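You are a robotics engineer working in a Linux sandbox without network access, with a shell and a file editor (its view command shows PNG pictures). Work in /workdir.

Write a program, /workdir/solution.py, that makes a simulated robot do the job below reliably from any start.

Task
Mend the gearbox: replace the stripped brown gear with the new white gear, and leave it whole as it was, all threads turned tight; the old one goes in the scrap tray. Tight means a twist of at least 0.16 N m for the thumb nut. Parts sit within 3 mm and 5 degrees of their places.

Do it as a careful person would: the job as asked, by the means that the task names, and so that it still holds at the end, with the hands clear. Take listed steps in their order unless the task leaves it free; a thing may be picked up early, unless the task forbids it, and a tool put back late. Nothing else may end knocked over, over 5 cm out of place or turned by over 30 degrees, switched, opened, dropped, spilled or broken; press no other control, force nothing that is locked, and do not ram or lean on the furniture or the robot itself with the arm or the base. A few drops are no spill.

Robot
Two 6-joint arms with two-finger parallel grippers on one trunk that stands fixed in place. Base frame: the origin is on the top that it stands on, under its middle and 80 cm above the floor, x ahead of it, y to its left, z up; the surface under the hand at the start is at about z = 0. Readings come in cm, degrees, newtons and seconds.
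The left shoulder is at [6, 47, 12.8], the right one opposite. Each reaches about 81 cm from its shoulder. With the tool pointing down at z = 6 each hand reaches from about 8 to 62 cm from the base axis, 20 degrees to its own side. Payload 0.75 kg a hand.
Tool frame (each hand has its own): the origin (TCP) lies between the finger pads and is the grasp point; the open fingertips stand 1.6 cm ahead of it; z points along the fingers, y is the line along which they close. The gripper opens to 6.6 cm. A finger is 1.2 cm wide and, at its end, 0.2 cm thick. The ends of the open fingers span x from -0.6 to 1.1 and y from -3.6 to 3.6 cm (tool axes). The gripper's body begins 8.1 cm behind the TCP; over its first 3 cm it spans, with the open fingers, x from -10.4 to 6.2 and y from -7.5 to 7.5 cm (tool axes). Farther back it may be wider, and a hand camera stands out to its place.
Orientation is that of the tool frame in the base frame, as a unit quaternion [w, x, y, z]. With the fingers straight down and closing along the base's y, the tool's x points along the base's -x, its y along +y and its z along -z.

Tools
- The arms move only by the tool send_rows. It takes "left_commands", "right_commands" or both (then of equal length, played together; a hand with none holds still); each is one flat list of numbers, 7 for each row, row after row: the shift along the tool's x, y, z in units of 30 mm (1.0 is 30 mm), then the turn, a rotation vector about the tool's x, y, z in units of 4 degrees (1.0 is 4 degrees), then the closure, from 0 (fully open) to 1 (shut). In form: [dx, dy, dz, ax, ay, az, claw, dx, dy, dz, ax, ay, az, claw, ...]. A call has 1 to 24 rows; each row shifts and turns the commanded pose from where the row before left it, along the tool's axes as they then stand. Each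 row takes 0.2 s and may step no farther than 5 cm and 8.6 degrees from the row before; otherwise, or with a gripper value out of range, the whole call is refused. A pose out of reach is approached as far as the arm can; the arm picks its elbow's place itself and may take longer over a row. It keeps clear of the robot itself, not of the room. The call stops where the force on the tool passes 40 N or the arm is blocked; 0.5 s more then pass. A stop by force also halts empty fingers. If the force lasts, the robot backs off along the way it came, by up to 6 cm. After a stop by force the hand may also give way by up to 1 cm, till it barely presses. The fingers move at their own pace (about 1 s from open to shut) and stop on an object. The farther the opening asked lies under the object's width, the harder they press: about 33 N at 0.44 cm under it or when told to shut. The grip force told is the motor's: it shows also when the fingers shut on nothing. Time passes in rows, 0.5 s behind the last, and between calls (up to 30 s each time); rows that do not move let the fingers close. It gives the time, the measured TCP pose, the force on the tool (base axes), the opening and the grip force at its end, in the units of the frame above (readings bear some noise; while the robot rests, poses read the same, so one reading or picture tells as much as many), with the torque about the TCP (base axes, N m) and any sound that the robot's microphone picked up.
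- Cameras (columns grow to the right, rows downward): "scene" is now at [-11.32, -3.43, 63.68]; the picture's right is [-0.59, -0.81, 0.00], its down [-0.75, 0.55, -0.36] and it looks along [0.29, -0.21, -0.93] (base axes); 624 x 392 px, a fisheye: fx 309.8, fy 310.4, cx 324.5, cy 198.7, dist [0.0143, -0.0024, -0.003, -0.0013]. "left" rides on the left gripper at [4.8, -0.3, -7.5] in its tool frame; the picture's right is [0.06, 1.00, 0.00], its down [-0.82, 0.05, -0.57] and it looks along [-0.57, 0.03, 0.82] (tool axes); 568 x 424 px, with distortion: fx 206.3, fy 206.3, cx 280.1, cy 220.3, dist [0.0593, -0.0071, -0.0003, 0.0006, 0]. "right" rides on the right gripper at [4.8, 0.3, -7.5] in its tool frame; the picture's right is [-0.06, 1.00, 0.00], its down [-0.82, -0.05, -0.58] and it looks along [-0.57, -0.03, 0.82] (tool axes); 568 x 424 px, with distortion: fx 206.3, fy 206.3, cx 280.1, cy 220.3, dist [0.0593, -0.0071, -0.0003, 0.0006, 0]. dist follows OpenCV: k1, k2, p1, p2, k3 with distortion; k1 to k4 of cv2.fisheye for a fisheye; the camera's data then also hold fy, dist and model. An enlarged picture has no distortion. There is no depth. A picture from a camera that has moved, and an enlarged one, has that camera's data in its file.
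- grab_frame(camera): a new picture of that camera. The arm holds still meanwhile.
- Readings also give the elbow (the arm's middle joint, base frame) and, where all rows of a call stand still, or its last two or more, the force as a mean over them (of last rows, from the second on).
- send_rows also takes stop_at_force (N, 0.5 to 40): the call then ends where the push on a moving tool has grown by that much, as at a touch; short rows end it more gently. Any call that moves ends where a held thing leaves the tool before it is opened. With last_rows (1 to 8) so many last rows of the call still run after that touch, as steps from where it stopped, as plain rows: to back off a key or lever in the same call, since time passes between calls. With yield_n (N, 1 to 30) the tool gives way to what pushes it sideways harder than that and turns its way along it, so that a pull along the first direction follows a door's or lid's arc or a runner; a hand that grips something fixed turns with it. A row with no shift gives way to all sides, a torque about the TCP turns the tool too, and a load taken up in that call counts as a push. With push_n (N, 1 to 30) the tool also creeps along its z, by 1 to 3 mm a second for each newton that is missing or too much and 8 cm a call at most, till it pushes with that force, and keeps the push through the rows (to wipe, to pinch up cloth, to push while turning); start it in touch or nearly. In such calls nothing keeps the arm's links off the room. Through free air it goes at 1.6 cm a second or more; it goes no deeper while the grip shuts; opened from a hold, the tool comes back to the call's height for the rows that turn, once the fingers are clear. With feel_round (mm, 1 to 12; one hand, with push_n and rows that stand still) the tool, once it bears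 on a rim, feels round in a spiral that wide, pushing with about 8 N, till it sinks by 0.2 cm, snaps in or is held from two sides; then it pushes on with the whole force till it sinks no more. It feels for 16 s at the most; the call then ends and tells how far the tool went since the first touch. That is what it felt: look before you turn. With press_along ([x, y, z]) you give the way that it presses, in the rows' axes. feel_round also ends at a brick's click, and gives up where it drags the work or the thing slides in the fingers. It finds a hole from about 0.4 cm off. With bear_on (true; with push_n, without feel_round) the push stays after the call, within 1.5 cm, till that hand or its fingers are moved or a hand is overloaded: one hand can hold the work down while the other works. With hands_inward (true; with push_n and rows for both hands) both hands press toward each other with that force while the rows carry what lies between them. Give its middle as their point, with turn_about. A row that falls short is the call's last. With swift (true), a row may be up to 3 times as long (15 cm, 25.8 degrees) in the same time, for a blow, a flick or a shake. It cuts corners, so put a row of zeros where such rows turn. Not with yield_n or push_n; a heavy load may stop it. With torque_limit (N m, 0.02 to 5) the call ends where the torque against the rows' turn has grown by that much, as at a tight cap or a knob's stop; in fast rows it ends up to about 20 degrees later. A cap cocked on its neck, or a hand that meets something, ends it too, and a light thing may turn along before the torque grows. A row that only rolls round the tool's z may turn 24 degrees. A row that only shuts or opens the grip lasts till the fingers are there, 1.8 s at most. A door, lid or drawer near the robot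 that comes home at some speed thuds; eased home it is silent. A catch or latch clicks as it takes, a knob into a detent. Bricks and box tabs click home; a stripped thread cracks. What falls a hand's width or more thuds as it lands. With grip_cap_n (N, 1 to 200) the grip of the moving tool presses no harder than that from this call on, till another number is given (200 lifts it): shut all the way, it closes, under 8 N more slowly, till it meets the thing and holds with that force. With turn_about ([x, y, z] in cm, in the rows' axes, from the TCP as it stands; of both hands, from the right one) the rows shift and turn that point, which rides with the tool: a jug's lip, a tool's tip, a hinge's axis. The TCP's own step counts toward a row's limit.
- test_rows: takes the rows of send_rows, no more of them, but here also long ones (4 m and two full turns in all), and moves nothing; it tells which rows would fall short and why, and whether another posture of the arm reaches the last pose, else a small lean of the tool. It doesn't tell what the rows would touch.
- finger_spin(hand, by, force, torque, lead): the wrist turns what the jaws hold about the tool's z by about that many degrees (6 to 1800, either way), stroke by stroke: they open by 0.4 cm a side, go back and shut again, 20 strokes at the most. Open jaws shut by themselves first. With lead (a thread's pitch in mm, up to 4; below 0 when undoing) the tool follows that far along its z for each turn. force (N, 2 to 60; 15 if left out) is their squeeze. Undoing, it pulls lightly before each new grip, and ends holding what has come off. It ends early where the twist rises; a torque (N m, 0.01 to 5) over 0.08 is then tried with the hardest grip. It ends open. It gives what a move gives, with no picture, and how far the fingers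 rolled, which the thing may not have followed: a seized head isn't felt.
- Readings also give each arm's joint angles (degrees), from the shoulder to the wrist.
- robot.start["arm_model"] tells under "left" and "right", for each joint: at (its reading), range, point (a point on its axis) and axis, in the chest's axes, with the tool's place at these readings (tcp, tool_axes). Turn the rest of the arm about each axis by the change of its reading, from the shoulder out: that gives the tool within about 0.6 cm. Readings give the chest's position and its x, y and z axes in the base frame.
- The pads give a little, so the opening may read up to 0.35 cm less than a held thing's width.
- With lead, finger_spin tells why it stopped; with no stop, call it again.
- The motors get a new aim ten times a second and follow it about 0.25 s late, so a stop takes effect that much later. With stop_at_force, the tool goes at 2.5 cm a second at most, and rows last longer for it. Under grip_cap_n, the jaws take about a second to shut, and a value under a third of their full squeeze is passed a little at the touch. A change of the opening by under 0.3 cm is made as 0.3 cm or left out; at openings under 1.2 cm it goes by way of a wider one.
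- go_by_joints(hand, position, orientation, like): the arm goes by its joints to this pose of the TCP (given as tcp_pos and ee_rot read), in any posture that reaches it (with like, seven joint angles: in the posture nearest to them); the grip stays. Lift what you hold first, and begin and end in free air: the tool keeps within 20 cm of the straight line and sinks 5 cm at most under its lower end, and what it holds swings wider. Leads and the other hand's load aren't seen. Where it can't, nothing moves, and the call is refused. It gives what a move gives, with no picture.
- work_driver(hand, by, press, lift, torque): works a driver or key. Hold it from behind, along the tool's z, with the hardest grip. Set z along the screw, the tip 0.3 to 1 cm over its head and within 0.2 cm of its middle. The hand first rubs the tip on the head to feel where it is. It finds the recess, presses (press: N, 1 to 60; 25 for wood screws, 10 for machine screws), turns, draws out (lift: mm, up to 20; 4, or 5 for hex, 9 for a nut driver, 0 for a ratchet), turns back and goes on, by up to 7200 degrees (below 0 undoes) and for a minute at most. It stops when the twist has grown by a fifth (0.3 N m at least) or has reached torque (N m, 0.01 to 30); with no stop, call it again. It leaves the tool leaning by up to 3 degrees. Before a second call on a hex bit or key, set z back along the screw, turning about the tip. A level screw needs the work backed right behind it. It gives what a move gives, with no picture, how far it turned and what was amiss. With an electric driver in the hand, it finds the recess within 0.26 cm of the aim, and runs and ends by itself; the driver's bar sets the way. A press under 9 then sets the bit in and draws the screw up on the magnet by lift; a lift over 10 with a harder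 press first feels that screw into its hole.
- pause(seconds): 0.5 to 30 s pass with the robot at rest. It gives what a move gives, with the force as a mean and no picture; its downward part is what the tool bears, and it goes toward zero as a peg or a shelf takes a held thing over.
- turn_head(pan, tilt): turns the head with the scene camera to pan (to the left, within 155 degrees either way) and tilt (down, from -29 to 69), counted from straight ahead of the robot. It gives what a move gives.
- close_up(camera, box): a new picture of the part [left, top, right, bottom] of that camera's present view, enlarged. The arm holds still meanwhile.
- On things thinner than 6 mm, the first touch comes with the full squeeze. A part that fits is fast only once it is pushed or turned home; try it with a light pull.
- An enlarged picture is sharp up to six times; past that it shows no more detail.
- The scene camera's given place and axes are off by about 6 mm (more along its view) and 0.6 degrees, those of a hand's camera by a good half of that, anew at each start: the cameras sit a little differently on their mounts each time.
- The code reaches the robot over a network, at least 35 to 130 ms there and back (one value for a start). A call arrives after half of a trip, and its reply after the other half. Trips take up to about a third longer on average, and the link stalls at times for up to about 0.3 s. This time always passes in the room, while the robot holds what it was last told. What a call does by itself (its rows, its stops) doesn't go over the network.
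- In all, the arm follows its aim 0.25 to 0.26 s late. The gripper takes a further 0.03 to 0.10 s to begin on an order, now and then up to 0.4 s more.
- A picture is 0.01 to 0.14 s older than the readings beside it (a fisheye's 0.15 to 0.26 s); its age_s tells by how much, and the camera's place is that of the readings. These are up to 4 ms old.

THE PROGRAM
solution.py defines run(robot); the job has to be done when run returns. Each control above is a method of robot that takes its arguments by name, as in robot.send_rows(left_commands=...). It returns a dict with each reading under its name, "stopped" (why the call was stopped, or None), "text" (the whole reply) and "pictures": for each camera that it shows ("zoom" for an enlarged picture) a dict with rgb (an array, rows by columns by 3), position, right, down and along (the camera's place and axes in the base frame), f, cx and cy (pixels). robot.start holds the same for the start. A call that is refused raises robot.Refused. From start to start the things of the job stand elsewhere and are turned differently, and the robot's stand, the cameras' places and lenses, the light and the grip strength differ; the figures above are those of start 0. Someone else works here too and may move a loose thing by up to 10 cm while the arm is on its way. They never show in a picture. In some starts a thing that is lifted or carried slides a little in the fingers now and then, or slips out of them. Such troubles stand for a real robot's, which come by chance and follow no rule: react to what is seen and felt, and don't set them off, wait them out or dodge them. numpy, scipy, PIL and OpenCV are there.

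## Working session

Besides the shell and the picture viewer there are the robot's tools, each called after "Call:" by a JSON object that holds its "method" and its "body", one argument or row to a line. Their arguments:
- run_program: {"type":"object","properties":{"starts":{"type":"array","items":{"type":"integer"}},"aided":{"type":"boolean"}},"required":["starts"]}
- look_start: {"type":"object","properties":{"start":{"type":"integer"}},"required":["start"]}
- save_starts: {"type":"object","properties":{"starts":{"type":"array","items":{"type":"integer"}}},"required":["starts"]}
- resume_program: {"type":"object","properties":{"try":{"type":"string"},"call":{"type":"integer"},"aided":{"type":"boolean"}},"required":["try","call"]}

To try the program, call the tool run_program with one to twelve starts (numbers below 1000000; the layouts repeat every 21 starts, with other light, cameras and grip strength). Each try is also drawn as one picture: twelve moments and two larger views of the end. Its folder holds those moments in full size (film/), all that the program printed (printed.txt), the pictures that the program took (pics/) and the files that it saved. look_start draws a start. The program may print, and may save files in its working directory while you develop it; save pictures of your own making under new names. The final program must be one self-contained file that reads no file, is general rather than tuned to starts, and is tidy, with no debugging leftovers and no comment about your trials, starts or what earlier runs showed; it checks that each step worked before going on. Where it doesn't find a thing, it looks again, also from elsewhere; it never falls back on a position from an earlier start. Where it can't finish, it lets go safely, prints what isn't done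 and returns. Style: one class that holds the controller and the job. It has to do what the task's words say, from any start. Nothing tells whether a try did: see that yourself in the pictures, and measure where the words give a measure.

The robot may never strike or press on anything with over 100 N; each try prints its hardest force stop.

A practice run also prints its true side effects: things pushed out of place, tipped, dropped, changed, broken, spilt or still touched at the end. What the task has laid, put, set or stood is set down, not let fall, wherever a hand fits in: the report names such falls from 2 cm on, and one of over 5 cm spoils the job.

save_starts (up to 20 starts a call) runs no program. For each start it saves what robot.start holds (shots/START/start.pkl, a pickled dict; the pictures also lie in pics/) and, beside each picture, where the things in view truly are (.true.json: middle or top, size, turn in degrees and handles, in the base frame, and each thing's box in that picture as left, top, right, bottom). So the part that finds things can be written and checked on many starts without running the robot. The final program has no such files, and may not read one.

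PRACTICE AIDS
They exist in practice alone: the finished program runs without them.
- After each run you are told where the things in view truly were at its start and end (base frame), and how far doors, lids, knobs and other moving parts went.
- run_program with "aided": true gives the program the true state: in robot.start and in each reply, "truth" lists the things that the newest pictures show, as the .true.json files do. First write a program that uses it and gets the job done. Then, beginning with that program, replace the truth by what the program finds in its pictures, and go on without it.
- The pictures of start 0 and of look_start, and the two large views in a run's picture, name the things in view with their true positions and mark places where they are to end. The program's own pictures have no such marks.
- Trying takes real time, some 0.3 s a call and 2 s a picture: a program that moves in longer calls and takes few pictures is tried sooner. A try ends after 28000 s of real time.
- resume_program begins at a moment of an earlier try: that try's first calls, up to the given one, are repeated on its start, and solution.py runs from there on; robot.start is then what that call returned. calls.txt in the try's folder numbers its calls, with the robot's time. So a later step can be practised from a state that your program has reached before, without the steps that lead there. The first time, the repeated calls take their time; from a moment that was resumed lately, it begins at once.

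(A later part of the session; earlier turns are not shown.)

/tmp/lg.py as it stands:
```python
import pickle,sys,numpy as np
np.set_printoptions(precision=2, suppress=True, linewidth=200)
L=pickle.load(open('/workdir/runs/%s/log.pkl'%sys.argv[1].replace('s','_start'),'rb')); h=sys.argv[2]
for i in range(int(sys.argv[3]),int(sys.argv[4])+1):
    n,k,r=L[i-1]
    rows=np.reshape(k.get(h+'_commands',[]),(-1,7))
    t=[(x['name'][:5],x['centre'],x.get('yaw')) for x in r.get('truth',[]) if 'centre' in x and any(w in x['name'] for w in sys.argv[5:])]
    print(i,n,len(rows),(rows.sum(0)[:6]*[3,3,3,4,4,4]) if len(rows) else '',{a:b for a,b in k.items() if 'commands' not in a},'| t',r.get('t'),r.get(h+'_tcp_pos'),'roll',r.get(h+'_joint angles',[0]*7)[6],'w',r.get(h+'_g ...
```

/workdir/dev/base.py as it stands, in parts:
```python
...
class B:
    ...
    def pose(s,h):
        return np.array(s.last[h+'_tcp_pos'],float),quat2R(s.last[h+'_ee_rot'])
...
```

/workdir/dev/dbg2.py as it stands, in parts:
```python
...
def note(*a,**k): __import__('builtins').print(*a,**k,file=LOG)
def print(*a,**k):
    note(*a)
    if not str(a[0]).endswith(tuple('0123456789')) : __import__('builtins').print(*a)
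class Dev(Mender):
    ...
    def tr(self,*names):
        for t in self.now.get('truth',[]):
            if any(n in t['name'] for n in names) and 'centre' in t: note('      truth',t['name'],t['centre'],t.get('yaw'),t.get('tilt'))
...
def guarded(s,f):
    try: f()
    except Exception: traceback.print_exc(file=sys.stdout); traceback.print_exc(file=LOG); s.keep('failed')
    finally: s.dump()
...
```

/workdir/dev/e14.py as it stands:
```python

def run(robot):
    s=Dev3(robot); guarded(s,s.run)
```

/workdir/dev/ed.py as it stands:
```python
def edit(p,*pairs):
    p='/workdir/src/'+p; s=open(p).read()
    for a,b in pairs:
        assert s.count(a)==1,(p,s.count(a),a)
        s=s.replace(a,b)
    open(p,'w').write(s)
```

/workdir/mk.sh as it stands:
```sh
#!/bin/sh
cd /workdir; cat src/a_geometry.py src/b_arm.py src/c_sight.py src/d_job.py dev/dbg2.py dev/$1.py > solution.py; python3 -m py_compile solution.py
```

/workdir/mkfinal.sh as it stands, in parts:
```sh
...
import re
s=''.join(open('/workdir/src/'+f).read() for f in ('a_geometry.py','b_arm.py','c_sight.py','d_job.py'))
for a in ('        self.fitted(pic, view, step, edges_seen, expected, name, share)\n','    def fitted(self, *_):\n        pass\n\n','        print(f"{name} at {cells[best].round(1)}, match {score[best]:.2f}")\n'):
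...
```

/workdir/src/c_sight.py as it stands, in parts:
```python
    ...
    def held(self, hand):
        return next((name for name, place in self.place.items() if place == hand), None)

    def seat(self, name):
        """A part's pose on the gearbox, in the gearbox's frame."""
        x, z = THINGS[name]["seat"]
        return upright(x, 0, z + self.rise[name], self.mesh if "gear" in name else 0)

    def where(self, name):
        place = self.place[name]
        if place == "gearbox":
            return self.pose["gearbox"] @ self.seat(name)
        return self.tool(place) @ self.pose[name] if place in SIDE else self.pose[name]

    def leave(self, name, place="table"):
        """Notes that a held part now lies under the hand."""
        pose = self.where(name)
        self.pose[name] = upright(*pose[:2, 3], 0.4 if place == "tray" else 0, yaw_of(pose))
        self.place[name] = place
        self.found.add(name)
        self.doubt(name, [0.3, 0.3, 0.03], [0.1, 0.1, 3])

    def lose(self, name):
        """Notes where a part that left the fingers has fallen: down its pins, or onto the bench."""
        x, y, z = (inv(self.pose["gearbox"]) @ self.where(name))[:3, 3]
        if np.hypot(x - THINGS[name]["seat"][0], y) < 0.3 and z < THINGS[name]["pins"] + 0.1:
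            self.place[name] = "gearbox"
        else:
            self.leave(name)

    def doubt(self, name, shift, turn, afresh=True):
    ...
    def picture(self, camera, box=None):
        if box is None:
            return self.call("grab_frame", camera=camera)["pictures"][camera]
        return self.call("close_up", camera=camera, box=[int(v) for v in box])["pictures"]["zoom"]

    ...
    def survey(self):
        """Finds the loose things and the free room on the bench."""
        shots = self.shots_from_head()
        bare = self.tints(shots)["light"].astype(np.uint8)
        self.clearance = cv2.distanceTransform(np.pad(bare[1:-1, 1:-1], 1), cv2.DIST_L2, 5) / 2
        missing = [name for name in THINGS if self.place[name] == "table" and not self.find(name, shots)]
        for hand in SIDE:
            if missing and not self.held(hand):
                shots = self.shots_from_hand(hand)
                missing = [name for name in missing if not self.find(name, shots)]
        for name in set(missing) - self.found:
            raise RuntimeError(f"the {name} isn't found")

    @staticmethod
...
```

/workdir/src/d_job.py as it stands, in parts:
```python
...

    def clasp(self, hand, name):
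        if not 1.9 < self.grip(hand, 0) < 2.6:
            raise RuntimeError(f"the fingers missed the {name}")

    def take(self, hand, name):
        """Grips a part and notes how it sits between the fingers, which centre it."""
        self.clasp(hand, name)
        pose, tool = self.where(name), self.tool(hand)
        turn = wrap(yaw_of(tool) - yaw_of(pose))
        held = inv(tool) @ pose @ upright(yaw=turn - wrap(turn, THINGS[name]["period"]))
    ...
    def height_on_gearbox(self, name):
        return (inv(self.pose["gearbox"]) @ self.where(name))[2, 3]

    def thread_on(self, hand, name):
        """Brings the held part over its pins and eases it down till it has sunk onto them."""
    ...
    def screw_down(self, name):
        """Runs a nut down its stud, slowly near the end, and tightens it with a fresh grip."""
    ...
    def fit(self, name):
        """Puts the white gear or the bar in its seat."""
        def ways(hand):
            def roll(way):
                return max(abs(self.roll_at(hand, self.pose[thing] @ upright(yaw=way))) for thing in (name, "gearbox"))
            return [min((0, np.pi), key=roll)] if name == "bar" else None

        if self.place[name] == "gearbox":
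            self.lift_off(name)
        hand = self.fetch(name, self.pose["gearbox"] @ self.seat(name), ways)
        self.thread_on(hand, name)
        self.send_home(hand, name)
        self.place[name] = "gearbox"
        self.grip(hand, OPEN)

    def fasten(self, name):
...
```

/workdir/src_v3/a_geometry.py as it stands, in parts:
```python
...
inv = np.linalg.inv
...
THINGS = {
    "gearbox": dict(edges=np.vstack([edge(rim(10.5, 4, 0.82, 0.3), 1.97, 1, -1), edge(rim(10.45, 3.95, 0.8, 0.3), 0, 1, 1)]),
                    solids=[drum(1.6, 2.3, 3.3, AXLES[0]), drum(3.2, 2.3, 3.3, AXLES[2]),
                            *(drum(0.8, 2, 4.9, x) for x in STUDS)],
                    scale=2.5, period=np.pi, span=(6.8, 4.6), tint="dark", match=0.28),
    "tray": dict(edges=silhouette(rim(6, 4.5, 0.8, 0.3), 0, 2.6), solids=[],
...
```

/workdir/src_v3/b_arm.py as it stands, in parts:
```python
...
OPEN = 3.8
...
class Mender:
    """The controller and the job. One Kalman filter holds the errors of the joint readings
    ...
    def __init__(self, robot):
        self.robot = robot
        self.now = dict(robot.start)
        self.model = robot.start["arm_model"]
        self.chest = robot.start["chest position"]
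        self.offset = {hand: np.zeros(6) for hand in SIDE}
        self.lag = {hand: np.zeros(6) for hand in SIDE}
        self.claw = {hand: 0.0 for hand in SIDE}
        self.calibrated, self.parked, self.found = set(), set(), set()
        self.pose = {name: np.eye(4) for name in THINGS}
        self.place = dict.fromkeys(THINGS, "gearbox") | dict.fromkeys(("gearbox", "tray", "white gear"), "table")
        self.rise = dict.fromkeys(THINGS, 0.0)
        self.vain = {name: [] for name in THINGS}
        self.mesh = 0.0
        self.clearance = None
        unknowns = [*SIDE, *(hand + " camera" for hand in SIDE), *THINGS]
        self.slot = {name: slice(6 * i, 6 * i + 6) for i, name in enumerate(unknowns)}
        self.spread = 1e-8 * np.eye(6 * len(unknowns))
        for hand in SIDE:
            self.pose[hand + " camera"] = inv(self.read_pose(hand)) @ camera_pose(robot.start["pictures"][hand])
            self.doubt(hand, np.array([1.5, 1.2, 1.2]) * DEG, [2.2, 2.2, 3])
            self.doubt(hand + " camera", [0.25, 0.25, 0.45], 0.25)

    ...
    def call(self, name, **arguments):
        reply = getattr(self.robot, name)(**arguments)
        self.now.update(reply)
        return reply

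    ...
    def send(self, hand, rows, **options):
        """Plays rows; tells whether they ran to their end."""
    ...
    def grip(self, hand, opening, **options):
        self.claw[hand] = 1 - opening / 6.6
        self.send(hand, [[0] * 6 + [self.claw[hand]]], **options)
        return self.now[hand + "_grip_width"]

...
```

```bash
cd /workdir; python3 - <<'EOF'
import glob,re
for f in sorted(glob.glob('runs/02[124]_start*/dev.txt')):
    txt=open(f).read()
    out=[]
    for part in txt.split('===== ')[1:]:
        if part.startswith('fasten'):
            S=re.findall(r'stroke \w+ nut (-?\d+) -> (-?\d+) (\w+) rise ([\d.]+).*? T (-?[\d.]+)',part)
            free=[float(s[4]) for s in S if s[2]=='True' and abs(int(s[0])-int(s[1]))>200]
            tight=[float(s[4]) for s in S if abs(int(s[0])-int(s[1]))<8]
            out.append('free %.2f..%.2f tight %s'%(min(free),max(free),' '.join('%.2f'%t for t in tight)))
    print(f[5:-8],' | '.join(out))
EOF
grep -l -i "crack" runs/*/dev.txt | head
```

```text
021_start14 free 0.03..0.06 tight 0.34 0.36 | free 0.04..0.09 tight 0.36
021_start15 free 0.01..0.10 tight 0.37 | free 0.03..0.11 tight 0.21 0.28 0.31 0.37
021_start16 free 0.04..0.08 tight 0.36 | free 0.05..0.10 tight 0.38
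021_start17 free 0.05..0.08 tight 0.31 0.35 0.28 0.33 0.29 0.27 0.18 0.16 0.23 0.31 0.37 | free 0.03..0.08 tight 0.16 0.19 0.35 0.34 0.41
021_start19 free 0.04..0.14 tight 0.27 0.22 0.25 0.31 0.35 0.37 | free 0.04..0.11 tight 0.34 0.38
021_start20 free 0.05..0.11 tight -0.27 0.34 0.34 0.41 | free 0.05..0.08 tight 0.26 0.30 0.32 0.35 0.36
021_start22 free 0.03..0.07 tight 0.28 0.25 0.21 0.18 0.26 0.36 | free 0.04..0.09 tight 0.34 0.38
021_start29 free 0.04..0.08 tight 0.21 0.37 | free 0.04..0.11 tight 0.35 0.22 0.28 0.25 0.20 0.30 0.26 0.32 0.26 0.42
021_start30 free 0.02..0.10 tight 0.31 0.33 0.37 | free 0.01..0.08 tight 0.31 0.29 0.27 0.26 0.20 0.24 0.35 0.29 0.33 0.29 0.46
021_start6 free 0.03..0.12 tight 0.36 | free 0.04..0.09 tight 0.32 0.33 0.39
022_start20 free 0.03..0.09 tight 0.24 0.16 0.31 0.29 0.31 0.31 0.36 | free 0.04..0.07 tight 0.26 0.32 0.29 0.35 0.36
022_start41 free 0.03..0.07 tight 0.36 | free 0.02..0.11 tight 0.32 0.34 0.43
022_start43 free 0.05..0.11 tight 0.33 0.33 0.29 0.25 0.24 0.19 0.25 0.30 0.39 | free 0.04..0.11 tight 0.22 0.33 0.31 0.28 0.38
022_start44 free 0.04..0.11 tight 0.25 0.18 0.25 0.32 0.27 0.34 0.34 0.38 | free 0.04..0.08 tight 0.33 0.31 0.30 0.25 0.21 0.23 0.32 0.28 0.37
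022_start45 free 0.01..0.07 tight 0.39 | free 0.03..0.06 tight 0.33 0.39
022_start46 free 0.05..0.12 tight 0.23 0.35 0.36 | free 0.05..0.10 tight 0.34 0.38
022_start47 free 0.05..0.10 tight 0.36 | free 0.04..0.11 tight 0.18 0.32 0.37
022_start48 free 0.02..0.12 tight 0.31 0.38 | free 0.05..0.09 tight 0.27 0.26 0.18 0.31 0.27 0.38
022_start49 free 0.05..0.10 tight 0.17 0.34 0.34 0.35 0.44 | free 0.02..0.08 tight 0.16 0.27 0.28 0.36
022_start50 free 0.01..0.08 tight 0.31 0.28 0.35 0.43 | free 0.05..0.11 tight 0.40
022_start51 free 0.04..0.10 tight 0.36 | free 0.01..0.09 tight 0.33 0.32 0.37
022_start52 free 0.02..0.08 tight 0.19 0.34 0.38 | free 0.06..0.10 tight 0.26 0.38
024_start101 free -0.01..0.09 tight 0.32 0.36 | free 0.02..0.12 tight 0.19 0.25 0.36
024_start105 free 0.04..0.09 tight 0.32 0.28 0.23 0.19 0.18 0.25 0.32 0.40 | free 0.04..0.08 tight 0.22 0.38
024_start108 free 0.04..0.10 tight 0.27 0.34 0.32 0.39 | free 0.03..0.10 tight 0.31 0.32 0.35 0.36
024_start110 free 0.02..0.12 tight 0.35 0.37 | free 0.05..0.12 tight 0.34 0.33 0.40
```

```bash
cd /workdir; python3 - <<'EOF'
exec(open('/workdir/dev/ed.py').read())
edit('b_arm.py',
("""        self.calibrated, self.parked, self.found = set(), set(), set()
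""","""        self.calibrated, self.parked, self.found, self.missed = set(), set(), set(), set()
"""))
edit('c_sight.py',
('''        """Notes where a part that left the fingers has fallen: down its pins, or onto the bench."""
        x, y, z = (inv(self.pose["gearbox"]) @ self.where(name))[:3, 3]
        if np.hypot(x - THINGS[name]["seat"][0], y) < 0.3 and z < THINGS[name]["pins"] + 0.1:
            self.place[name] = "gearbox"
        else:
            self.leave(name)
''','''        """Notes where a part that left the fingers has fallen: down its pins, into the tray or onto the bench."""
        over_gearbox, over_tray = ((inv(self.pose[other]) @ self.where(name))[:2, 3] for other in ("gearbox", "tray"))
        if np.linalg.norm(over_gearbox - self.seat(name)[:2, 3]) < 0.5:
            self.place[name] = "gearbox"
        else:
            self.leave(name, "tray" if np.linalg.norm(over_tray) < 3 else "table")
'''),
('''        for name in set(missing) - self.found:
            raise RuntimeError(f"the {name} isn't found")
''','''        for name in missing:
            if name in self.missed:
                self.place[name] = "gearbox"
            elif name not in self.found:
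                raise RuntimeError(f"the {name} isn't found")
'''))
edit('d_job.py',
('''    def clasp(self, hand, name):
        if not 1.9 < self.grip(hand, 0) < 2.6:
            raise RuntimeError(f"the fingers missed the {name}")
''','''    def clasp(self, hand, name):
        """Shuts the fingers on a part; one that they miss on the gearbox is sought on the bench."""
        if not 1.9 < self.grip(hand, 0) < 2.6:
            if self.place[name] == "gearbox":
                self.missed.add(name)
                self.leave(name)
            raise RuntimeError(f"the fingers missed the {name}")
        self.missed.discard(name)
'''),
('''            self.thread_on(hand, name)
            self.place[name] = "gearbox"
        self.screw_down(name)
''','''            self.thread_on(hand, name)
            self.place[name], self.rise[name] = "gearbox", THREAD
            self.grip(hand, OPEN)
        self.screw_down(name)
'''))
EOF
grep KEPT runs/024_start108/dev.txt; ls dev; sed -n 1,30p dev/e13.py
```

```text
KEPT prepare 8 t 11.0
KEPT take_off 95 t 135.8
KEPT take_off 187 t 265.5
KEPT take_off 208 t 294.2
KEPT scrap 253 t 356.8
KEPT fit 284 t 398.4
KEPT fit 313 t 431.8
KEPT fasten 422 t 584.9
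KEPT fasten 535 t 739.8
KEPT finish 541 t 751.1
base.py
core.py
dbg.py
dbg2.py
e1.py
e10.py
e11.py
e12.py
e13.py
e14.py
e2.py
e3.py
e4.py
e5.py
e6.py
e7.py
e8.py
e9.py
ed.py
fit0.py
g1.py
g2.py
g3.py
g4.py
g5.py
kin.py
last.sh
mont.py
mounts.pkl
off.py
replay.py
res.pkl
s1.py
show.py
survey.pkl
t1.py
t2.py
t3.py
t4.py
t5.py
t6.py
t7.py
vis0.py
x.py
y.py

class Dev2(Dev):
    def fit(self,name):
        if name=='white gear' and not getattr(self,'surveyed',0):
            self.surveyed=1; self.survey()
        super().fit(name)
def run(robot):
    s=Dev2(robot); guarded(s,s.run)
```

```bash
cd /workdir; sed -n 1,4p dev/e14.py > dev/e15.py; cat >> dev/e15.py <<'EOF'
class Dev4(Dev3):
    done=set()
    def slip(self,hand,tag):
        name=self.held(hand)
        if (name,tag) in self.done: return
        self.done.add((name,tag)); note('INJECT',name,tag,'at',(inv(self.pose['gearbox'])@self.where(name))[:3,3])
        self.call('send_rows',**{hand+'_commands':[0]*6+[1-2.9/6.6]})
        self.call('send_rows',**{hand+'_commands':[0]*6+[1]})
        self.picture(hand); self.tr('nut','bar','gear')
        self.send(hand,[[0]*6+[1]])
    def look(self,hand,name):
        r=super().look(hand,name)
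        h=self.held(hand)
        if name=='gearbox' and h and Mender.height_on_gearbox(self,h)<THINGS[h]['pins']+1.0: self.slip(hand,'on')
        return r
    def ease(self,hand,goal,*a):
        r=super().ease(hand,goal,*a)
        if self.held(hand)=='brown gear' and np.linalg.norm((self.where('brown gear')-self.pose['tray'])[:3,3])<2: self.slip(hand,'tray')
        return r
    def draw(self,hand,name):
        r=super().draw(hand,name)
        if r and name!='white gear': self.slip(hand,'off')
        return r
def run(robot):
    s=Dev4(robot); guarded(s,s.run)
EOF
./mk.sh e15
```

```text
(no output)
```

Call:
{"method": "run_program", "body": {
  "starts": [210,108,212,218],
  "aided": true
}}

```text
start 210: the program ran to its end; ended at 557 s after 378 calls; force stops 0; side effects: gb worn gear was dropped, not set down; picture: runs/027_start210/film.png
truly, at the start (base frame, cm): gearbox base middle [19.4, -9.4, 3.4], turned -101.0 degrees; brass pinion middle [20.5, -4.1, 3.5], turned -101.0 degrees; white gear middle [15.1, 19.3, 1.2], turned 13.0 degrees; black output wheel middle [18.7, -13.1, 3.5], turned -101.0 degrees; bearing bar middle [19.4, -9.4, 5.3], turned -101.0 degrees; thumb nut middle [21.2, -0.8, 6.4], turned -101.0 degrees; thumb nut middle [17.7, -18.0, 6.4], turned -101.0 degrees; stripped brown gear middle [19.7, -7.8, 3.5], turned -94.0 degrees; scrap tray top [0.0, -21.0, 0.4], turned -90.0 degrees; spray bottle trigger middle [38.7, -49.1, 22.5], turned to -0.0 degrees (shut 0.0, open 20.0); spray bottle middle [40.0, -52.5, 13.5], turned -70.0 degrees; dowel pin middle [41.6, 39.1, 2.9], turned -90.0 degrees; dowel pin middle [36.4, 39.1, 2.9], turned -90.0 degrees; sponge middle [26.0, -52.0, 1.6]; dowel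 pin middle [41.6, 33.9, 2.9], turned -90.0 degrees; dowel pin middle [36.4, 33.9, 2.9], turned -90.0 degrees
truly, at the end (base frame, cm): gearbox base middle [19.4, -9.4, 3.4], turned -101.0 degrees; brass pinion middle [20.5, -4.1, 3.5], turned -102.0 degrees; white gear middle [15.1, 19.3, 1.2], turned 13.0 degrees; black output wheel middle [18.7, -13.1, 3.5], turned -101.0 degrees; bearing bar middle [24.7, -26.2, 0.4], turned -105.0 degrees; thumb nut middle [8.7, -10.9, 0.7], turned -109.0 degrees; thumb nut middle [14.6, -24.7, 0.7], turned -159.0 degrees; stripped brown gear middle [21.5, -37.2, 1.7], turned -168.0 degrees; scrap tray top [0.0, -21.0, 0.4], turned -90.0 degrees; dowel pin middle [36.4, 33.9, 2.9], turned -90.0 degrees; dowel pin middle [36.4, 39.1, 2.9], turned -90.0 degrees; pin stand middle [39.0, 36.5, 0.9], turned -90.0 degrees; sponge middle [26.0, -52.0, 1.6]; dowel pin middle [41.6, 33.9, 2.9], turned -90.0 degrees; dowel pin middle [41.6, 39.1, 2.9], turned -90.0 degrees; steel parts dish middle [39.0, -29.0, 2.1], turned -90.0 degrees
truly, parts that move: spray bottle trigger turns from 0 (shut) to 20 (open) degrees: -0 at the start, -0 to -0 on the way, -0 at the end; index table disc turns from 0 (shut) to 360 (open) degrees: 0 at the start, 0 to 0 on the way, 0 at the end; bench scale tare button slides from 0 (shut) to 2 (open) mm: -0 at the start, -0 to -0 on the way, -0 at the end
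Trouble: the first nut slipped out of the fingers.
Trouble: the second nut slipped out of the fingers.
Trouble: the bar slipped out of the fingers.
Trouble: the brown gear slipped out of the fingers.
Trouble: the brown gear meets something on its way down.
Trouble: the brown gear meets something on its way down.
Trouble: the brown gear meets something on its way down.
Trouble: the brown gear slipped out of the fingers.
Not done: scrap brown gear, fit white gear, fit bar, fasten first nut, fasten second nut, finish job

start 108: the program ran to its end; ended at 824 s after 560 calls; force stops 0; side effects: none; picture: runs/027_start108/film.png
truly, at the start (base frame, cm): gearbox base middle [18.6, 5.0, 3.4], turned -71.0 degrees; brass pinion middle [16.8, 10.1, 3.5], turned -71.0 degrees; white gear middle [6.3, 26.6, 1.2], turned 45.0 degrees; black output wheel middle [19.9, 1.4, 3.5], turned -71.0 degrees; bearing bar middle [18.6, 5.0, 5.3], turned -71.0 degrees; thumb nut middle [15.7, 13.3, 6.4], turned -71.0 degrees; thumb nut middle [21.5, -3.4, 6.4], turned -71.0 degrees; stripped brown gear middle [18.1, 6.5, 3.5], turned -63.0 degrees; scrap tray top [0.0, -16.0, 0.4], turned -90.0 degrees; bench scale tare button middle [33.9, -10.5, 1.9], slid to -0.0 (shut 0.0, open 0.2); bench scale middle [42.5, -5.0, 0.9], turned -90.0 degrees; usb stick middle [34.0, 25.0, 0.4], turned -94.0 degrees; usb stick middle [39.5, 24.5, 0.4], turned -85.0 degrees; usb stick middle [34.5, 14.5, 0.4], turned -87.0 degrees; dowel pin middle [36.4, 38.9, 2.9], turned -90.0 degrees; usb stick middle [40.0, 15.0, 0.4], turned -96.0 degrees
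truly, at the end (base frame, cm): gearbox base middle [18.6, 5.6, 3.4], turned -73.0 degrees; brass pinion middle [16.9, 10.8, 3.5], turned -73.0 degrees; white gear middle [18.5, 4.5, 4.5], turned -9.0 degrees; black output wheel middle [19.7, 2.0, 3.5], turned -72.0 degrees; bearing bar middle [25.6, 17.0, 0.4], turned -75.0 degrees; thumb nut middle [15.6, 21.8, 0.7], turned 165.0 degrees; thumb nut middle [22.8, -10.1, 0.7], turned -141.0 degrees; stripped brown gear middle [0.0, -16.1, 1.6], turned 59.0 degrees; scrap tray top [0.0, -16.0, 0.4], turned -90.0 degrees; spray bottle trigger middle [38.7, -44.1, 22.5], turned to -0.0 degrees (shut 0.0, open 20.0); sponge middle [26.0, -47.0, 1.6]; dowel pin middle [36.4, 38.9, 2.9], turned -90.0 degrees; spray bottle middle [40.0, -47.5, 13.5], turned -70.0 degrees; dowel pin middle [36.4, 44.1, 2.9], turned -90.0 degrees; usb stick middle [34.0, 25.0, 0.4], turned -94.0 degrees; dowel pin middle [41.6, 38.9, 2.9], turned -90.0 degrees
truly, parts that move: bench scale tare button slides from 0 (shut) to 2 (open) mm: -0 at the start, -0 to -0 on the way, -0 at the end; spray bottle trigger turns from 0 (shut) to 20 (open) degrees: -0 at the start, -0 to -0 on the way, -0 at the end
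Trouble: the first nut slipped out of the fingers.
Trouble: the fingers slid off the first nut.
Trouble: the second nut slipped out of the fingers.
Trouble: the bar slipped out of the fingers.
Trouble: the brown gear slipped out of the fingers.
Trouble: the white gear slipped out of the fingers.
Trouble: the fingers missed the white gear.
Trouble: the fingers missed the white gear.
Trouble: the fingers missed the white gear.
Trouble: the fingers missed the white gear.
Not done: fit white gear, fit bar, fasten first nut, fasten second nut, finish job

start 212: the program ran to its end; ended at 585 s after 377 calls; force stops 0; side effects: none; picture: runs/027_start212/film.png
truly, at the start (base frame, cm): gearbox base middle [17.4, 6.3, 3.4], turned -49.0 degrees; brass pinion middle [13.8, 10.4, 3.5], turned -49.0 degrees; white gear middle [4.7, 22.7, 1.2], turned -62.0 degrees; black output wheel middle [19.9, 3.5, 3.5], turned -49.0 degrees; bearing bar middle [17.4, 6.3, 5.3], turned -49.0 degrees; thumb nut middle [11.5, 12.9, 6.4], turned -49.0 degrees; thumb nut middle [23.2, -0.3, 6.4], turned -49.0 degrees; stripped brown gear middle [16.3, 7.5, 3.5], turned -41.0 degrees; scrap tray top [10.6, -19.9, 0.4], turned -109.0 degrees; bench scale middle [42.5, -10.0, 0.9], turned -90.0 degrees; bench scale tare button middle [33.9, -15.5, 1.9], slid to -0.0 (shut 0.0, open 0.2); usb stick middle [34.5, 9.5, 0.4], turned -87.0 degrees; usb stick middle [40.0, 10.0, 0.4], turned -96.0 degrees; usb stick middle [45.5, 10.0, 0.4], turned -82.0 degrees; usb stick middle [34.0, 20.0, 0.4], turned -94.0 degrees; dowel pin middle [36.4, 33.9, 2.9], turned -90.0 degrees
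truly, at the end (base frame, cm): gearbox base middle [17.4, 6.3, 3.4], turned -48.0 degrees; brass pinion middle [13.8, 10.4, 3.5], turned -48.0 degrees; white gear middle [4.7, 22.7, 1.2], turned -62.0 degrees; black output wheel middle [19.9, 3.5, 3.5], turned -48.0 degrees; bearing bar middle [17.4, 6.3, 5.3], turned -48.0 degrees; thumb nut middle [3.0, 13.7, 0.7], turned -136.0 degrees; thumb nut middle [17.4, -17.0, 1.2], turned -135.0 degrees; stripped brown gear middle [16.3, 7.6, 3.5], turned -41.0 degrees; scrap tray top [10.6, -19.9, 0.4], turned -109.0 degrees; dowel pin middle [36.4, 33.9, 2.9], turned -90.0 degrees; dowel pin middle [36.4, 39.1, 2.9], turned -90.0 degrees; pin stand middle [39.0, 36.5, 0.9], turned -90.0 degrees; sponge middle [26.0, -52.0, 1.6]; dowel pin middle [41.6, 33.9, 2.9], turned -90.0 degrees; steel parts dish middle [39.0, -29.0, 2.1], turned -90.0 degrees; dowel pin middle [41.6, 39.1, 2.9], turned -90.0 degrees
truly, parts that move: bench scale tare button slides from 0 (shut) to 2 (open) mm: -0 at the start, -0 to -0 on the way, -0 at the end; spray bottle trigger turns from 0 (shut) to 20 (open) degrees: -0 at the start, -0 to -0 on the way, -0 at the end
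Trouble: the first nut slipped out of the fingers.
Trouble: the second nut slipped out of the fingers.
Trouble: the fingers missed the second nut.
Trouble: the fingers missed the second nut.
Trouble: the fingers missed the second nut.
Trouble: the fingers missed the second nut.
Not done: take_off second nut, take_off bar, scrap brown gear, fit white gear, fit bar, fasten first nut, fasten second nut, finish job

start 218: the program ran to its end; ended at 627 s after 412 calls; force stops 0; side effects: gb worn gear is still touched; picture: runs/027_start218/film.png
truly, at the start (base frame, cm): gearbox base middle [18.5, -22.7, 3.4], turned -54.0 degrees; brass pinion middle [15.3, -18.2, 3.5], turned -54.0 degrees; white gear middle [10.2, 12.4, 1.2], turned 62.0 degrees; black output wheel middle [20.7, -25.7, 3.5], turned -54.0 degrees; bearing bar middle [18.5, -22.6, 5.3], turned -54.0 degrees; thumb nut middle [13.3, -15.5, 6.4], turned -54.0 degrees; thumb nut middle [23.6, -29.8, 6.4], turned -54.0 degrees; stripped brown gear middle [17.5, -21.3, 3.5], turned -46.0 degrees; scrap tray top [0.0, -21.0, 0.4], turned -90.0 degrees; dowel pin middle [41.6, 39.1, 2.9], turned -90.0 degrees; dowel pin middle [36.4, 39.1, 2.9], turned -90.0 degrees; spray bottle trigger middle [38.7, -49.1, 22.5], turned to -0.0 degrees (shut 0.0, open 20.0); dowel pin middle [41.6, 33.9, 2.9], turned -90.0 degrees; dowel pin middle [36.4, 33.9, 2.9], turned -90.0 degrees; pin stand middle [39.0, 36.5, 0.9], turned -90.0 degrees; spray bottle middle [40.0, -52.5, 13.5], turned -70.0 degrees
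truly, at the end (base frame, cm): gearbox base middle [18.4, -22.7, 3.4], turned -54.0 degrees; brass pinion middle [15.2, -18.3, 3.5], turned -54.0 degrees; white gear middle [10.2, 12.4, 1.2], turned 62.0 degrees; black output wheel middle [20.6, -25.8, 3.5], turned -51.0 degrees; bearing bar middle [22.3, -8.7, 0.4], turned -45.0 degrees; thumb nut middle [13.4, -7.6, 0.7], turned -77.0 degrees; thumb nut middle [28.4, -19.5, 0.7], turned -79.0 degrees; stripped brown gear middle [10.2, -25.9, 1.2], turned -146.0 degrees; scrap tray top [0.0, -21.0, 0.4], turned -90.0 degrees; scrap tray middle [0.0, -21.0, 1.3], turned -90.0 degrees; dowel pin middle [36.4, 39.1, 2.9], turned -90.0 degrees; dowel pin middle [36.4, 33.9, 2.9], turned -90.0 degrees; pin stand middle [39.0, 36.5, 0.9], turned -90.0 degrees; dowel pin middle [41.6, 39.1, 2.9], turned -90.0 degrees; dowel pin middle [41.6, 33.9, 2.9], turned -90.0 degrees; bench scale tare button middle [33.9, -15.5, 1.9], slid to -0.0 (shut 0.0, open 0.2)
truly, parts that move: spray bottle trigger turns from 0 (shut) to 20 (open) degrees: -0 at the start, -0 to -0 on the way, -0 at the end; bench scale tare button slides from 0 (shut) to 2 (open) mm: -0 at the start, -0 to -0 on the way, -0 at the end
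Trouble: the first nut slipped out of the fingers.
Trouble: the second nut slipped out of the fingers.
Trouble: the bar slipped out of the fingers.
Trouble: the brown gear slipped out of the fingers.
Trouble: the brown gear meets something on its way down.
Trouble: the brown gear meets something on its way down.
Trouble: the brown gear meets something on its way down.
Trouble: the brown gear meets something on its way down.
Not done: scrap brown gear, fit white gear, fit bar, fasten first nut, fasten second nut, finish job
Trouble: the brown gear meets something on its way down.
Trouble: the brown gear meets something on its way down.
Trouble: the brown gear meets something on its way down.
Trouble: the brown gear meets something on its way down.
Trouble: the brown gear meets something on its way down.
```

```bash
cd /workdir; for s in 210 108 212 218; do echo "=========== $s"; python3 - <<EOF
import re
L=open('runs/027_start$s/dev.txt').read().split('\n')
for i,l in enumerate(L):
    if l.startswith('INJECT'):
        key=l.split(' at ')[0].split()[-2]; w={'nut':'nut','bar':'bar','gear':l.split()[1]}[key]
        print(l); 
        for m in L[i+1:i+9]:
            if 'truth' in m and w in m and not 'gearbox' in m: print(m)
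EOF
done; awk '/INJECT brown gear off/,0' runs/027_start210/dev.txt | grep -v "^  >>.*force on the tool" | grep -v truth | cut -c1-140 | head -50
```

```text
=========== 210
INJECT first nut off at [-8.76 -0.05  7.54]
      truth thumb nut [21.2, -0.8, 7.0] 44.0 0
      truth thumb nut [17.7, -18.0, 6.4] -101.0 0
INJECT second nut off at [8.86 0.07 7.65]
      truth thumb nut [8.7, -10.9, 0.7] -109.0 0
      truth thumb nut [17.7, -18.0, 7.0] 27.0 0
INJECT bar off at [ 0.17 -0.09  7.36]
      truth bearing bar [19.4, -9.4, 5.3] -101.0 0
INJECT brown gear off at [-1.42 -0.04  5.96]
      truth stripped brown gear [19.8, -7.8, 3.5] -93.0 0
INJECT brown gear tray at [ 15.29 -16.79   1.13]
      truth stripped brown gear [-0.1, -21.0, 1.6] -73.0 0
=========== 108
INJECT first nut off at [-8.84  0.1   7.61]
      truth thumb nut [15.7, 13.3, 7.0] 55.0 0
      truth thumb nut [21.5, -3.4, 6.4] -71.0 0
INJECT second nut off at [ 8.94 -0.07  7.57]
      truth thumb nut [15.6, 21.8, 0.7] 165.0 0
      truth thumb nut [21.2, -2.8, 7.0] 60.0 0
INJECT bar off at [-0.06  0.01  7.45]
      truth bearing bar [18.6, 5.6, 5.3] -73.0 0
INJECT brown gear off at [-1.56  0.08  6.2 ]
      truth stripped brown gear [18.1, 7.2, 3.5] -66.0 0
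INJECT brown gear tray at [ 15.27 -24.18   1.09]
      truth stripped brown gear [0.0, -16.0, 1.6] 59.0 0
INJECT white gear on at [-1.26  0.08  6.32]
      truth white gear [19.7, 4.9, 4.5] 12.0 97
=========== 212
INJECT first nut off at [-8.75  0.04  7.46]
      truth thumb nut [11.5, 12.9, 7.0] 75.0 0
      truth thumb nut [23.2, -0.3, 6.4] -49.0 0
INJECT second nut off at [ 8.81 -0.19  7.48]
      truth thumb nut [3.0, 13.7, 0.7] -136.0 0
      truth thumb nut [17.5, -17.0, 1.2] -135.0 90
=========== 218
INJECT first nut off at [-8.67 -0.12  7.45]
      truth thumb nut [13.3, -15.5, 7.0] 78.0 0
      truth thumb nut [23.6, -29.8, 6.4] -54.0 0
INJECT second nut off at [ 8.9  -0.2   7.43]
      truth thumb nut [13.4, -7.6, 0.7] -77.0 0
      truth thumb nut [23.6, -29.8, 7.0] 76.0 0
INJECT bar off at [ 0.   -0.05  7.68]
      truth bearing bar [18.4, -22.7, 5.3] -54.0 0
INJECT brown gear off at [-1.5  -0.11  6.3 ]
      truth stripped brown gear [17.1, -21.6, 6.2] -54.0 23
INJECT brown gear tray at [-12.38 -14.12   1.13]
      truth stripped brown gear [-0.1, -21.1, 1.6] -71.0 0
INJECT brown gear off at [-1.42 -0.04  5.96]
Trouble: the brown gear slipped out of the fingers.
KEPT before recover 314 t 452.1
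gearbox at [19.2 -8.4], match 0.64
tray at [  0.4 -20. ], match 0.78
bar at [ 24.5 -24.8], match 0.81
first nut at [ 8.8 -9.8], match 0.74
second nut at [ 14.5 -23.4], match 0.64
white gear at [15.  20.2], match 0.70
[326] gearbox    n 105 share 1.00 surprise 1.0 [ 0.77  0.35 -0.04  0.04 -0.09 -2.41]
[329] gearbox    n  83 share 1.00 surprise 0.5 [-0.05  0.01  0.04  0.03  0.12 -0.02]
[332] ease None to z 5.20 left [0.03 0.03 0.01] calls 1 F [-0.2, 1.1, 2.0]
[334] ease brown gear to z 9.21 left [-0.11 -0.22 -0.39] calls 1 F [-0.8, 0.1, -4.0]
[337] tray       n  76 share 1.00 surprise 1.3 [ 1.29 -0.24 -0.24  0.05 -0.44 -0.75]
[340] ease brown gear to z 3.96 left [-0.05 -0.01  0.03] calls 1 F [0.1, 0.3, 1.9]
INJECT brown gear tray at [ 15.29 -16.79   1.13]
[345] ease brown gear to z 3.16 left [-0.06  0.08  0.74] calls 1 F [0.0, 0.1, 2.0]
Trouble: the brown gear meets something on its way down.
KEPT before recover 345 t 500.6
gearbox at [19.2 -8.4], match 0.63
tray at [  0.4 -20. ], match 0.78
bar at [ 24.5 -24.8], match 0.81
first nut at [ 8.8 -9.8], match 0.73
second nut at [ 14.4 -23.4], match 0.63
white gear at [15.  20.2], match 0.70
[356] ease brown gear to z 3.56 left [ 0.03  0.06 -0.  ] calls 1 F [0.4, -1.3, 7.1]
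[357] ease brown gear to z 2.76 left [0.04 0.06 0.78] calls 1 F [0.8, -0.9, 2.0]
Trouble: the brown gear meets something on its way down.
KEPT before recover 357 t 525.5
gearbox at [19.2 -8.4], match 0.63
tray at [  0.4 -20. ], match 0.78
bar at [ 24.5 -24.8], match 0.82
first nut at [ 8.8 -9.8], match 0.72
second nut at [ 14.5 -23.4], match 0.64
white gear at [15.  20.2], match 0.70
[369] ease brown gear to z 3.56 left [ 0.06 -0.01  0.57] calls 2 F [0.8, -1.3, 0.4]
[370] ease brown gear to z 2.76 left [ 0.02 -0.04  1.37] calls 1 F [-0.8, -0.9, 3.4]
Trouble: the brown gear meets something on its way down.
KEPT before recover 370 t 547.4
  >> 374 send_rows heard: thud | stopped in row 5 (right hand): the held thing left the tool; the commanded pose is now the measured one
Trouble: the brown gear slipped out of the fingers.
KEPT scrap 374 t 552.7
Not done: scrap brown gear, fit white gear, fit bar, fasten first nut, fasten second nut, finish job
===== finish None
KEPT finish 378 t 556.6
```

```bash
cd /workdir; awk '/INJECT first nut off/,/take_off second/' runs/027_start108/dev.txt | grep -v "match" | grep -v "truth [wst][htr]i" | cut -c1-190 | head -50
```

```text
INJECT first nut off at [-8.84  0.1   7.61]
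      truth gearbox base [18.6, 5.0, 3.4] -71.0 0
      truth bearing bar [18.6, 5.0, 5.3] -71.0 0
      truth thumb nut [15.7, 13.3, 7.0] 55.0 0
      truth thumb nut [21.5, -3.4, 6.4] -71.0 0
      truth stripped brown gear [18.1, 6.5, 3.5] -63.0 0
Trouble: the first nut slipped out of the fingers.
KEPT before recover 89 t 124.1
      truth gearbox base [18.6, 5.0, 3.4] -71.0 0
      truth gearbox base [18.6, 5.0, 3.4] -71.0 0
      truth stripped brown gear [18.1, 6.5, 3.5] -63.0 0
[101] gearbox    n 246 share 1.00 surprise 1.3 [-0.02  1.13  0.01 -0.28  0.1  -1.39]
[104] gearbox    n 270 share 0.99 surprise 0.5 [-0.    0.09  0.01 -0.   -0.03  0.11]
[109] gearbox    n 119 share 0.98 surprise 2.0 [ 0.15  0.03  0.    0.13 -0.14 -0.2 ]
  >> 113 send_rows stopped in row 9 (left hand): the held thing left the tool; the commanded pose is now the measured one
Trouble: the fingers slid off the first nut.
KEPT before recover 113 t 153.0
      truth gearbox base [18.6, 5.6, 3.4] -73.0 0
      truth gearbox base [18.6, 5.6, 3.4] -73.0 0
      truth stripped brown gear [18.1, 7.1, 3.5] -65.0 0
[125] gearbox    n 296 share 1.00 surprise 0.9 [-0.07  0.79  0.04 -0.03  0.1  -1.28]
[128] gearbox    n 273 share 1.00 surprise 0.6 [-0.01  0.08 -0.03  0.05  0.01  0.17]
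[133] gearbox    n 102 share 0.95 surprise 2.0 [ 0.16  0.01  0.    0.01 -0.15 -0.19]
[139] stroke first nut -163 -> 163 True rise 0.60 tip 0.90 w 2.29 T -0.02 F [2.1, -2.4, 0.3] before [(5.0, 6.9)]
[141] ease first nut to z 9.60 left [ 0.02 -0.12  0.18] calls 1 F [-0.4, 0.5, -2.0]
[146] ease first nut to z 2.60 left [-0.02  0.01 -0.07] calls 1 F [0.4, -0.5, 2.0]
[147] ease first nut to z 1.80 left [0.02 0.07 0.13] calls 1 F [1.0, 0.9, 1.1]
[150] first nut  n  79 share 0.96 surprise 0.6 [-0.09  0.02  0.09  0.03 -0.09 -0.62]
KEPT take_off 150 t 200.4
===== take_off second nut
```

```bash
cd /workdir; python3 /tmp/lg.py 027s108 left 104 114 nut gearbox | cut -c1-330; python3 /tmp/lg.py 027s108 left 133 141 nut gearbox | cut -c1-330
```

```text
104 grab_frame 0  {'camera': 'left'} | t None None roll 0 w None F None T 0  [('gearb', [18.6, 5.0, 3.4], -71.0), ('thumb', [15.7, 13.3, 7.0], 55.0), ('thumb', [21.5, -3.4, 6.4], -71.0)]
105 send_rows 1 [0. 0. 0. 0. 0. 0.] {} | t 143.0 [15.77, 13.48, 9.86] roll 1.6 w 3.81 F [2.1, -3.6, 0.5] T 0.01  [('gearb', [18.6, 5.0, 3.4], -71.0), ('thumb', [15.7, 13.3, 7.0], 55.0), ('thumb', [21.5, -3.4, 6.4], -71.0)]
106 send_rows 2 [-0.17  0.42  1.52 -0.39  0.33 -0.57] {} | t 144.0 [15.91, 13.35, 8.93] roll 1.8 w 3.81 F [-0.4, -0.6, 2.4] T 0.0  [('gearb', [18.6, 5.0, 3.4], -71.0), ('thumb', [15.7, 13.3, 7.0], 55.0), ('thumb', [21.5, -3.4, 6.4], -71.0)]
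107 send_rows 1 [ 0.   -0.02  0.36  0.23  0.16  0.13] {} | t 144.8 [15.96, 13.28, 8.49] roll 1.6 w 3.81 F [-0.1, -0.5, 2.2] T -0.01  [('gearb', [18.6, 5.0, 3.4], -71.0), ('thumb', [15.7, 13.3, 7.0], 55.0), ('thumb', [21.5, -3.4, 6.4], -71.0)]
108 send_rows 8 [  0.55  -1.32  -0.53  -0.13  -0.59 165.64] {'swift': True} | t 146.9 [15.58, 14.0, 8.38] roll -163.1 w 3.81 F [0.7, -3.9, -0.2] T 0.06  [('gearb', [18.6, 5.0, 3.4], -71.0), ('thumb', [15.7, 13.3, 7.0], 55.0), ('thumb', [21.5, -3.4, 6.4], -71.0)]
109 grab_frame 0  {'camera': 'left'} | t None None roll 0 w None F None T 0  [('gearb', [18.6, 5.0, 3.4], -71.0), ('thumb', [15.7, 13.3, 7.0], 55.0), ('thumb', [21.5, -3.4, 6.4], -71.0)]
110 send_rows 1 [ 0.13 -0.06  0.56  0.04 -0.37 -0.01] {} | t 147.9 [15.82, 13.98, 8.34] roll -163.9 w 3.81 F [0.0, -0.5, 1.8] T 0.05  [('gearb', [18.6, 5.0, 3.4], -71.0), ('thumb', [15.7, 13.3, 7.0], 55.0), ('thumb', [21.5, -3.4, 6.4], -71.0)]
111 send_rows 2 [ 0.2   0.36 -0.39 -0.56  0.75 -0.18] {} | t 148.9 [15.74, 13.89, 8.33] roll -163.9 w 3.81 F [-1.1, 2.9, -0.9] T 0.0  [('gearb', [18.6, 5.0, 3.4], -71.0), ('thumb', [15.7, 13.3, 7.0], 55.0), ('thumb', [21.5, -3.4, 6.4], -71.0)]
112 send_rows 1 [0. 0. 0. 0. 0. 0.] {} | t 150.3 [15.74, 13.79, 8.34] roll -163.9 w 2.26 F [1.2, -1.0, 0.9] T -0.02  [('gearb', [18.6, 5.0, 3.4], -71.0), ('thumb', [15.7, 13.3, 7.0], 55.0), ('thumb', [21.5, -3.4, 6.4], -71.0)]
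113 send_rows 16 [   1.33    2.06    0.07    0.81   -0.51 -327.63] {'swift': True} | t 153.0 [15.58, 12.26, 8.59] roll 6.8 w 0.0 F [-1.0, -0.1, 2.4] T 0.03 stopped in row 9 (left hand):  [('gearb', [18.6, 5.6, 3.4], -73.0), ('thumb', [15.9, 14.0, 6.9], -12.0), ('thumb', [21.2, -2.8, 6.4], -73.0)]
114 send_rows 1 [0. 0. 0. 0. 0. 0.] {} | t 154.4 [13.9, 11.53, 8.69] roll 6.7 w 3.66 F [-6.9, -8.0, -2.0] T 0.0  [('gearb', [18.6, 5.6, 3.4], -73.0), ('thumb', [15.9, 14.0, 6.9], -7.0), ('thumb', [21.2, -2.8, 6.4], -73.0)]
133 grab_frame 0  {'camera': 'left'} | t None None roll 0 w None F None T 0  [('gearb', [18.6, 5.6, 3.4], -73.0), ('thumb', [16.0, 14.0, 6.9], 5.0), ('thumb', [21.2, -2.8, 6.4], -73.0)]
134 send_rows 1 [ 0.64  0.26  0.21 -0.05  0.58 -0.03] {} | t 175.9 [15.91, 14.64, 8.47] roll -163.7 w 3.81 F [-2.0, 3.3, 0.8] T 0.04  [('gearb', [18.6, 5.6, 3.4], -73.0), ('thumb', [16.0, 14.0, 6.9], 5.0), ('thumb', [21.2, -2.8, 6.4], -73.0)]
135 send_rows 1 [-0.46 -0.03  0.59  0.24 -0.63 -0.14] {} | t 176.7 [16.02, 14.6, 8.1] roll -163.7 w 3.81 F [-0.1, 0.3, 1.5] T -0.02  [('gearb', [18.6, 5.6, 3.4], -73.0), ('thumb', [16.0, 14.0, 6.9], 5.0), ('thumb', [21.2, -2.8, 6.4], -73.0)]
136 send_rows 1 [ 0.36  0.16 -0.71 -0.59  0.44 -0.77] {} | t 177.4 [15.88, 14.76, 8.14] roll -163.6 w 3.81 F [-0.8, 1.4, -2.0] T -0.05  [('gearb', [18.6, 5.6, 3.4], -73.0), ('thumb', [16.0, 14.0, 6.9], 5.0), ('thumb', [21.2, -2.8, 6.4], -73.0)]
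137 send_rows 2 [-0.04 -0.05  0.17 -0.01  0.16 -0.14] {} | t 178.4 [15.84, 14.69, 8.15] roll -163.2 w 3.81 F [0.0, 1.1, -0.5] T -0.01  [('gearb', [18.6, 5.6, 3.4], -73.0), ('thumb', [16.0, 14.0, 6.9], 5.0), ('thumb', [21.2, -2.8, 6.4], -73.0)]
138 send_rows 1 [0. 0. 0. 0. 0. 0.] {} | t 179.6 [15.88, 14.61, 8.15] roll -162.8 w 2.29 F [1.1, -0.1, 0.3] T -0.03  [('gearb', [18.6, 5.6, 3.4], -73.0), ('thumb', [16.0, 14.0, 6.9], 5.0), ('thumb', [21.2, -2.8, 6.4], -73.0)]
139 send_rows 16 [   1.45    2.11   -0.13    0.28   -0.39 -326.49] {'swift': True} | t 183.4 [16.07, 14.65, 8.2] roll 163.0 w 2.29 F [2.1, -2.4, 0.3] T -0.02  [('gearb', [18.6, 5.6, 3.4], -73.0), ('thumb', [16.0, 14.0, 7.0], -29.0), ('thumb', [21.2, -2.8, 6.4], -73.0)]
140 send_rows 1 [0. 0. 0. 0. 0. 0.] {} | t 184.2 [16.07, 14.65, 8.2] roll 163.4 w 2.29 F [1.6, -2.4, -0.1] T -0.09  [('gearb', [18.6, 5.6, 3.4], -73.0), ('thumb', [16.0, 14.0, 7.0], -28.0), ('thumb', [21.2, -2.8, 6.4], -73.0)]
141 send_rows 6 [ 0.35 -0.2  -1.79  0.13  0.61  0.54] {'stop_at_force': 7} | t 186.1 [16.09, 14.53, 9.79] roll 163.0 w 2.29 F [-0.4, 0.5, -2.0] T 0.01  [('gearb', [18.6, 5.6, 3.4], -73.0), ('thumb', [16.0, 13.9, 8.6], -29.0), ('thumb', [21.2, -2.8, 6.4], -73.0)]
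```

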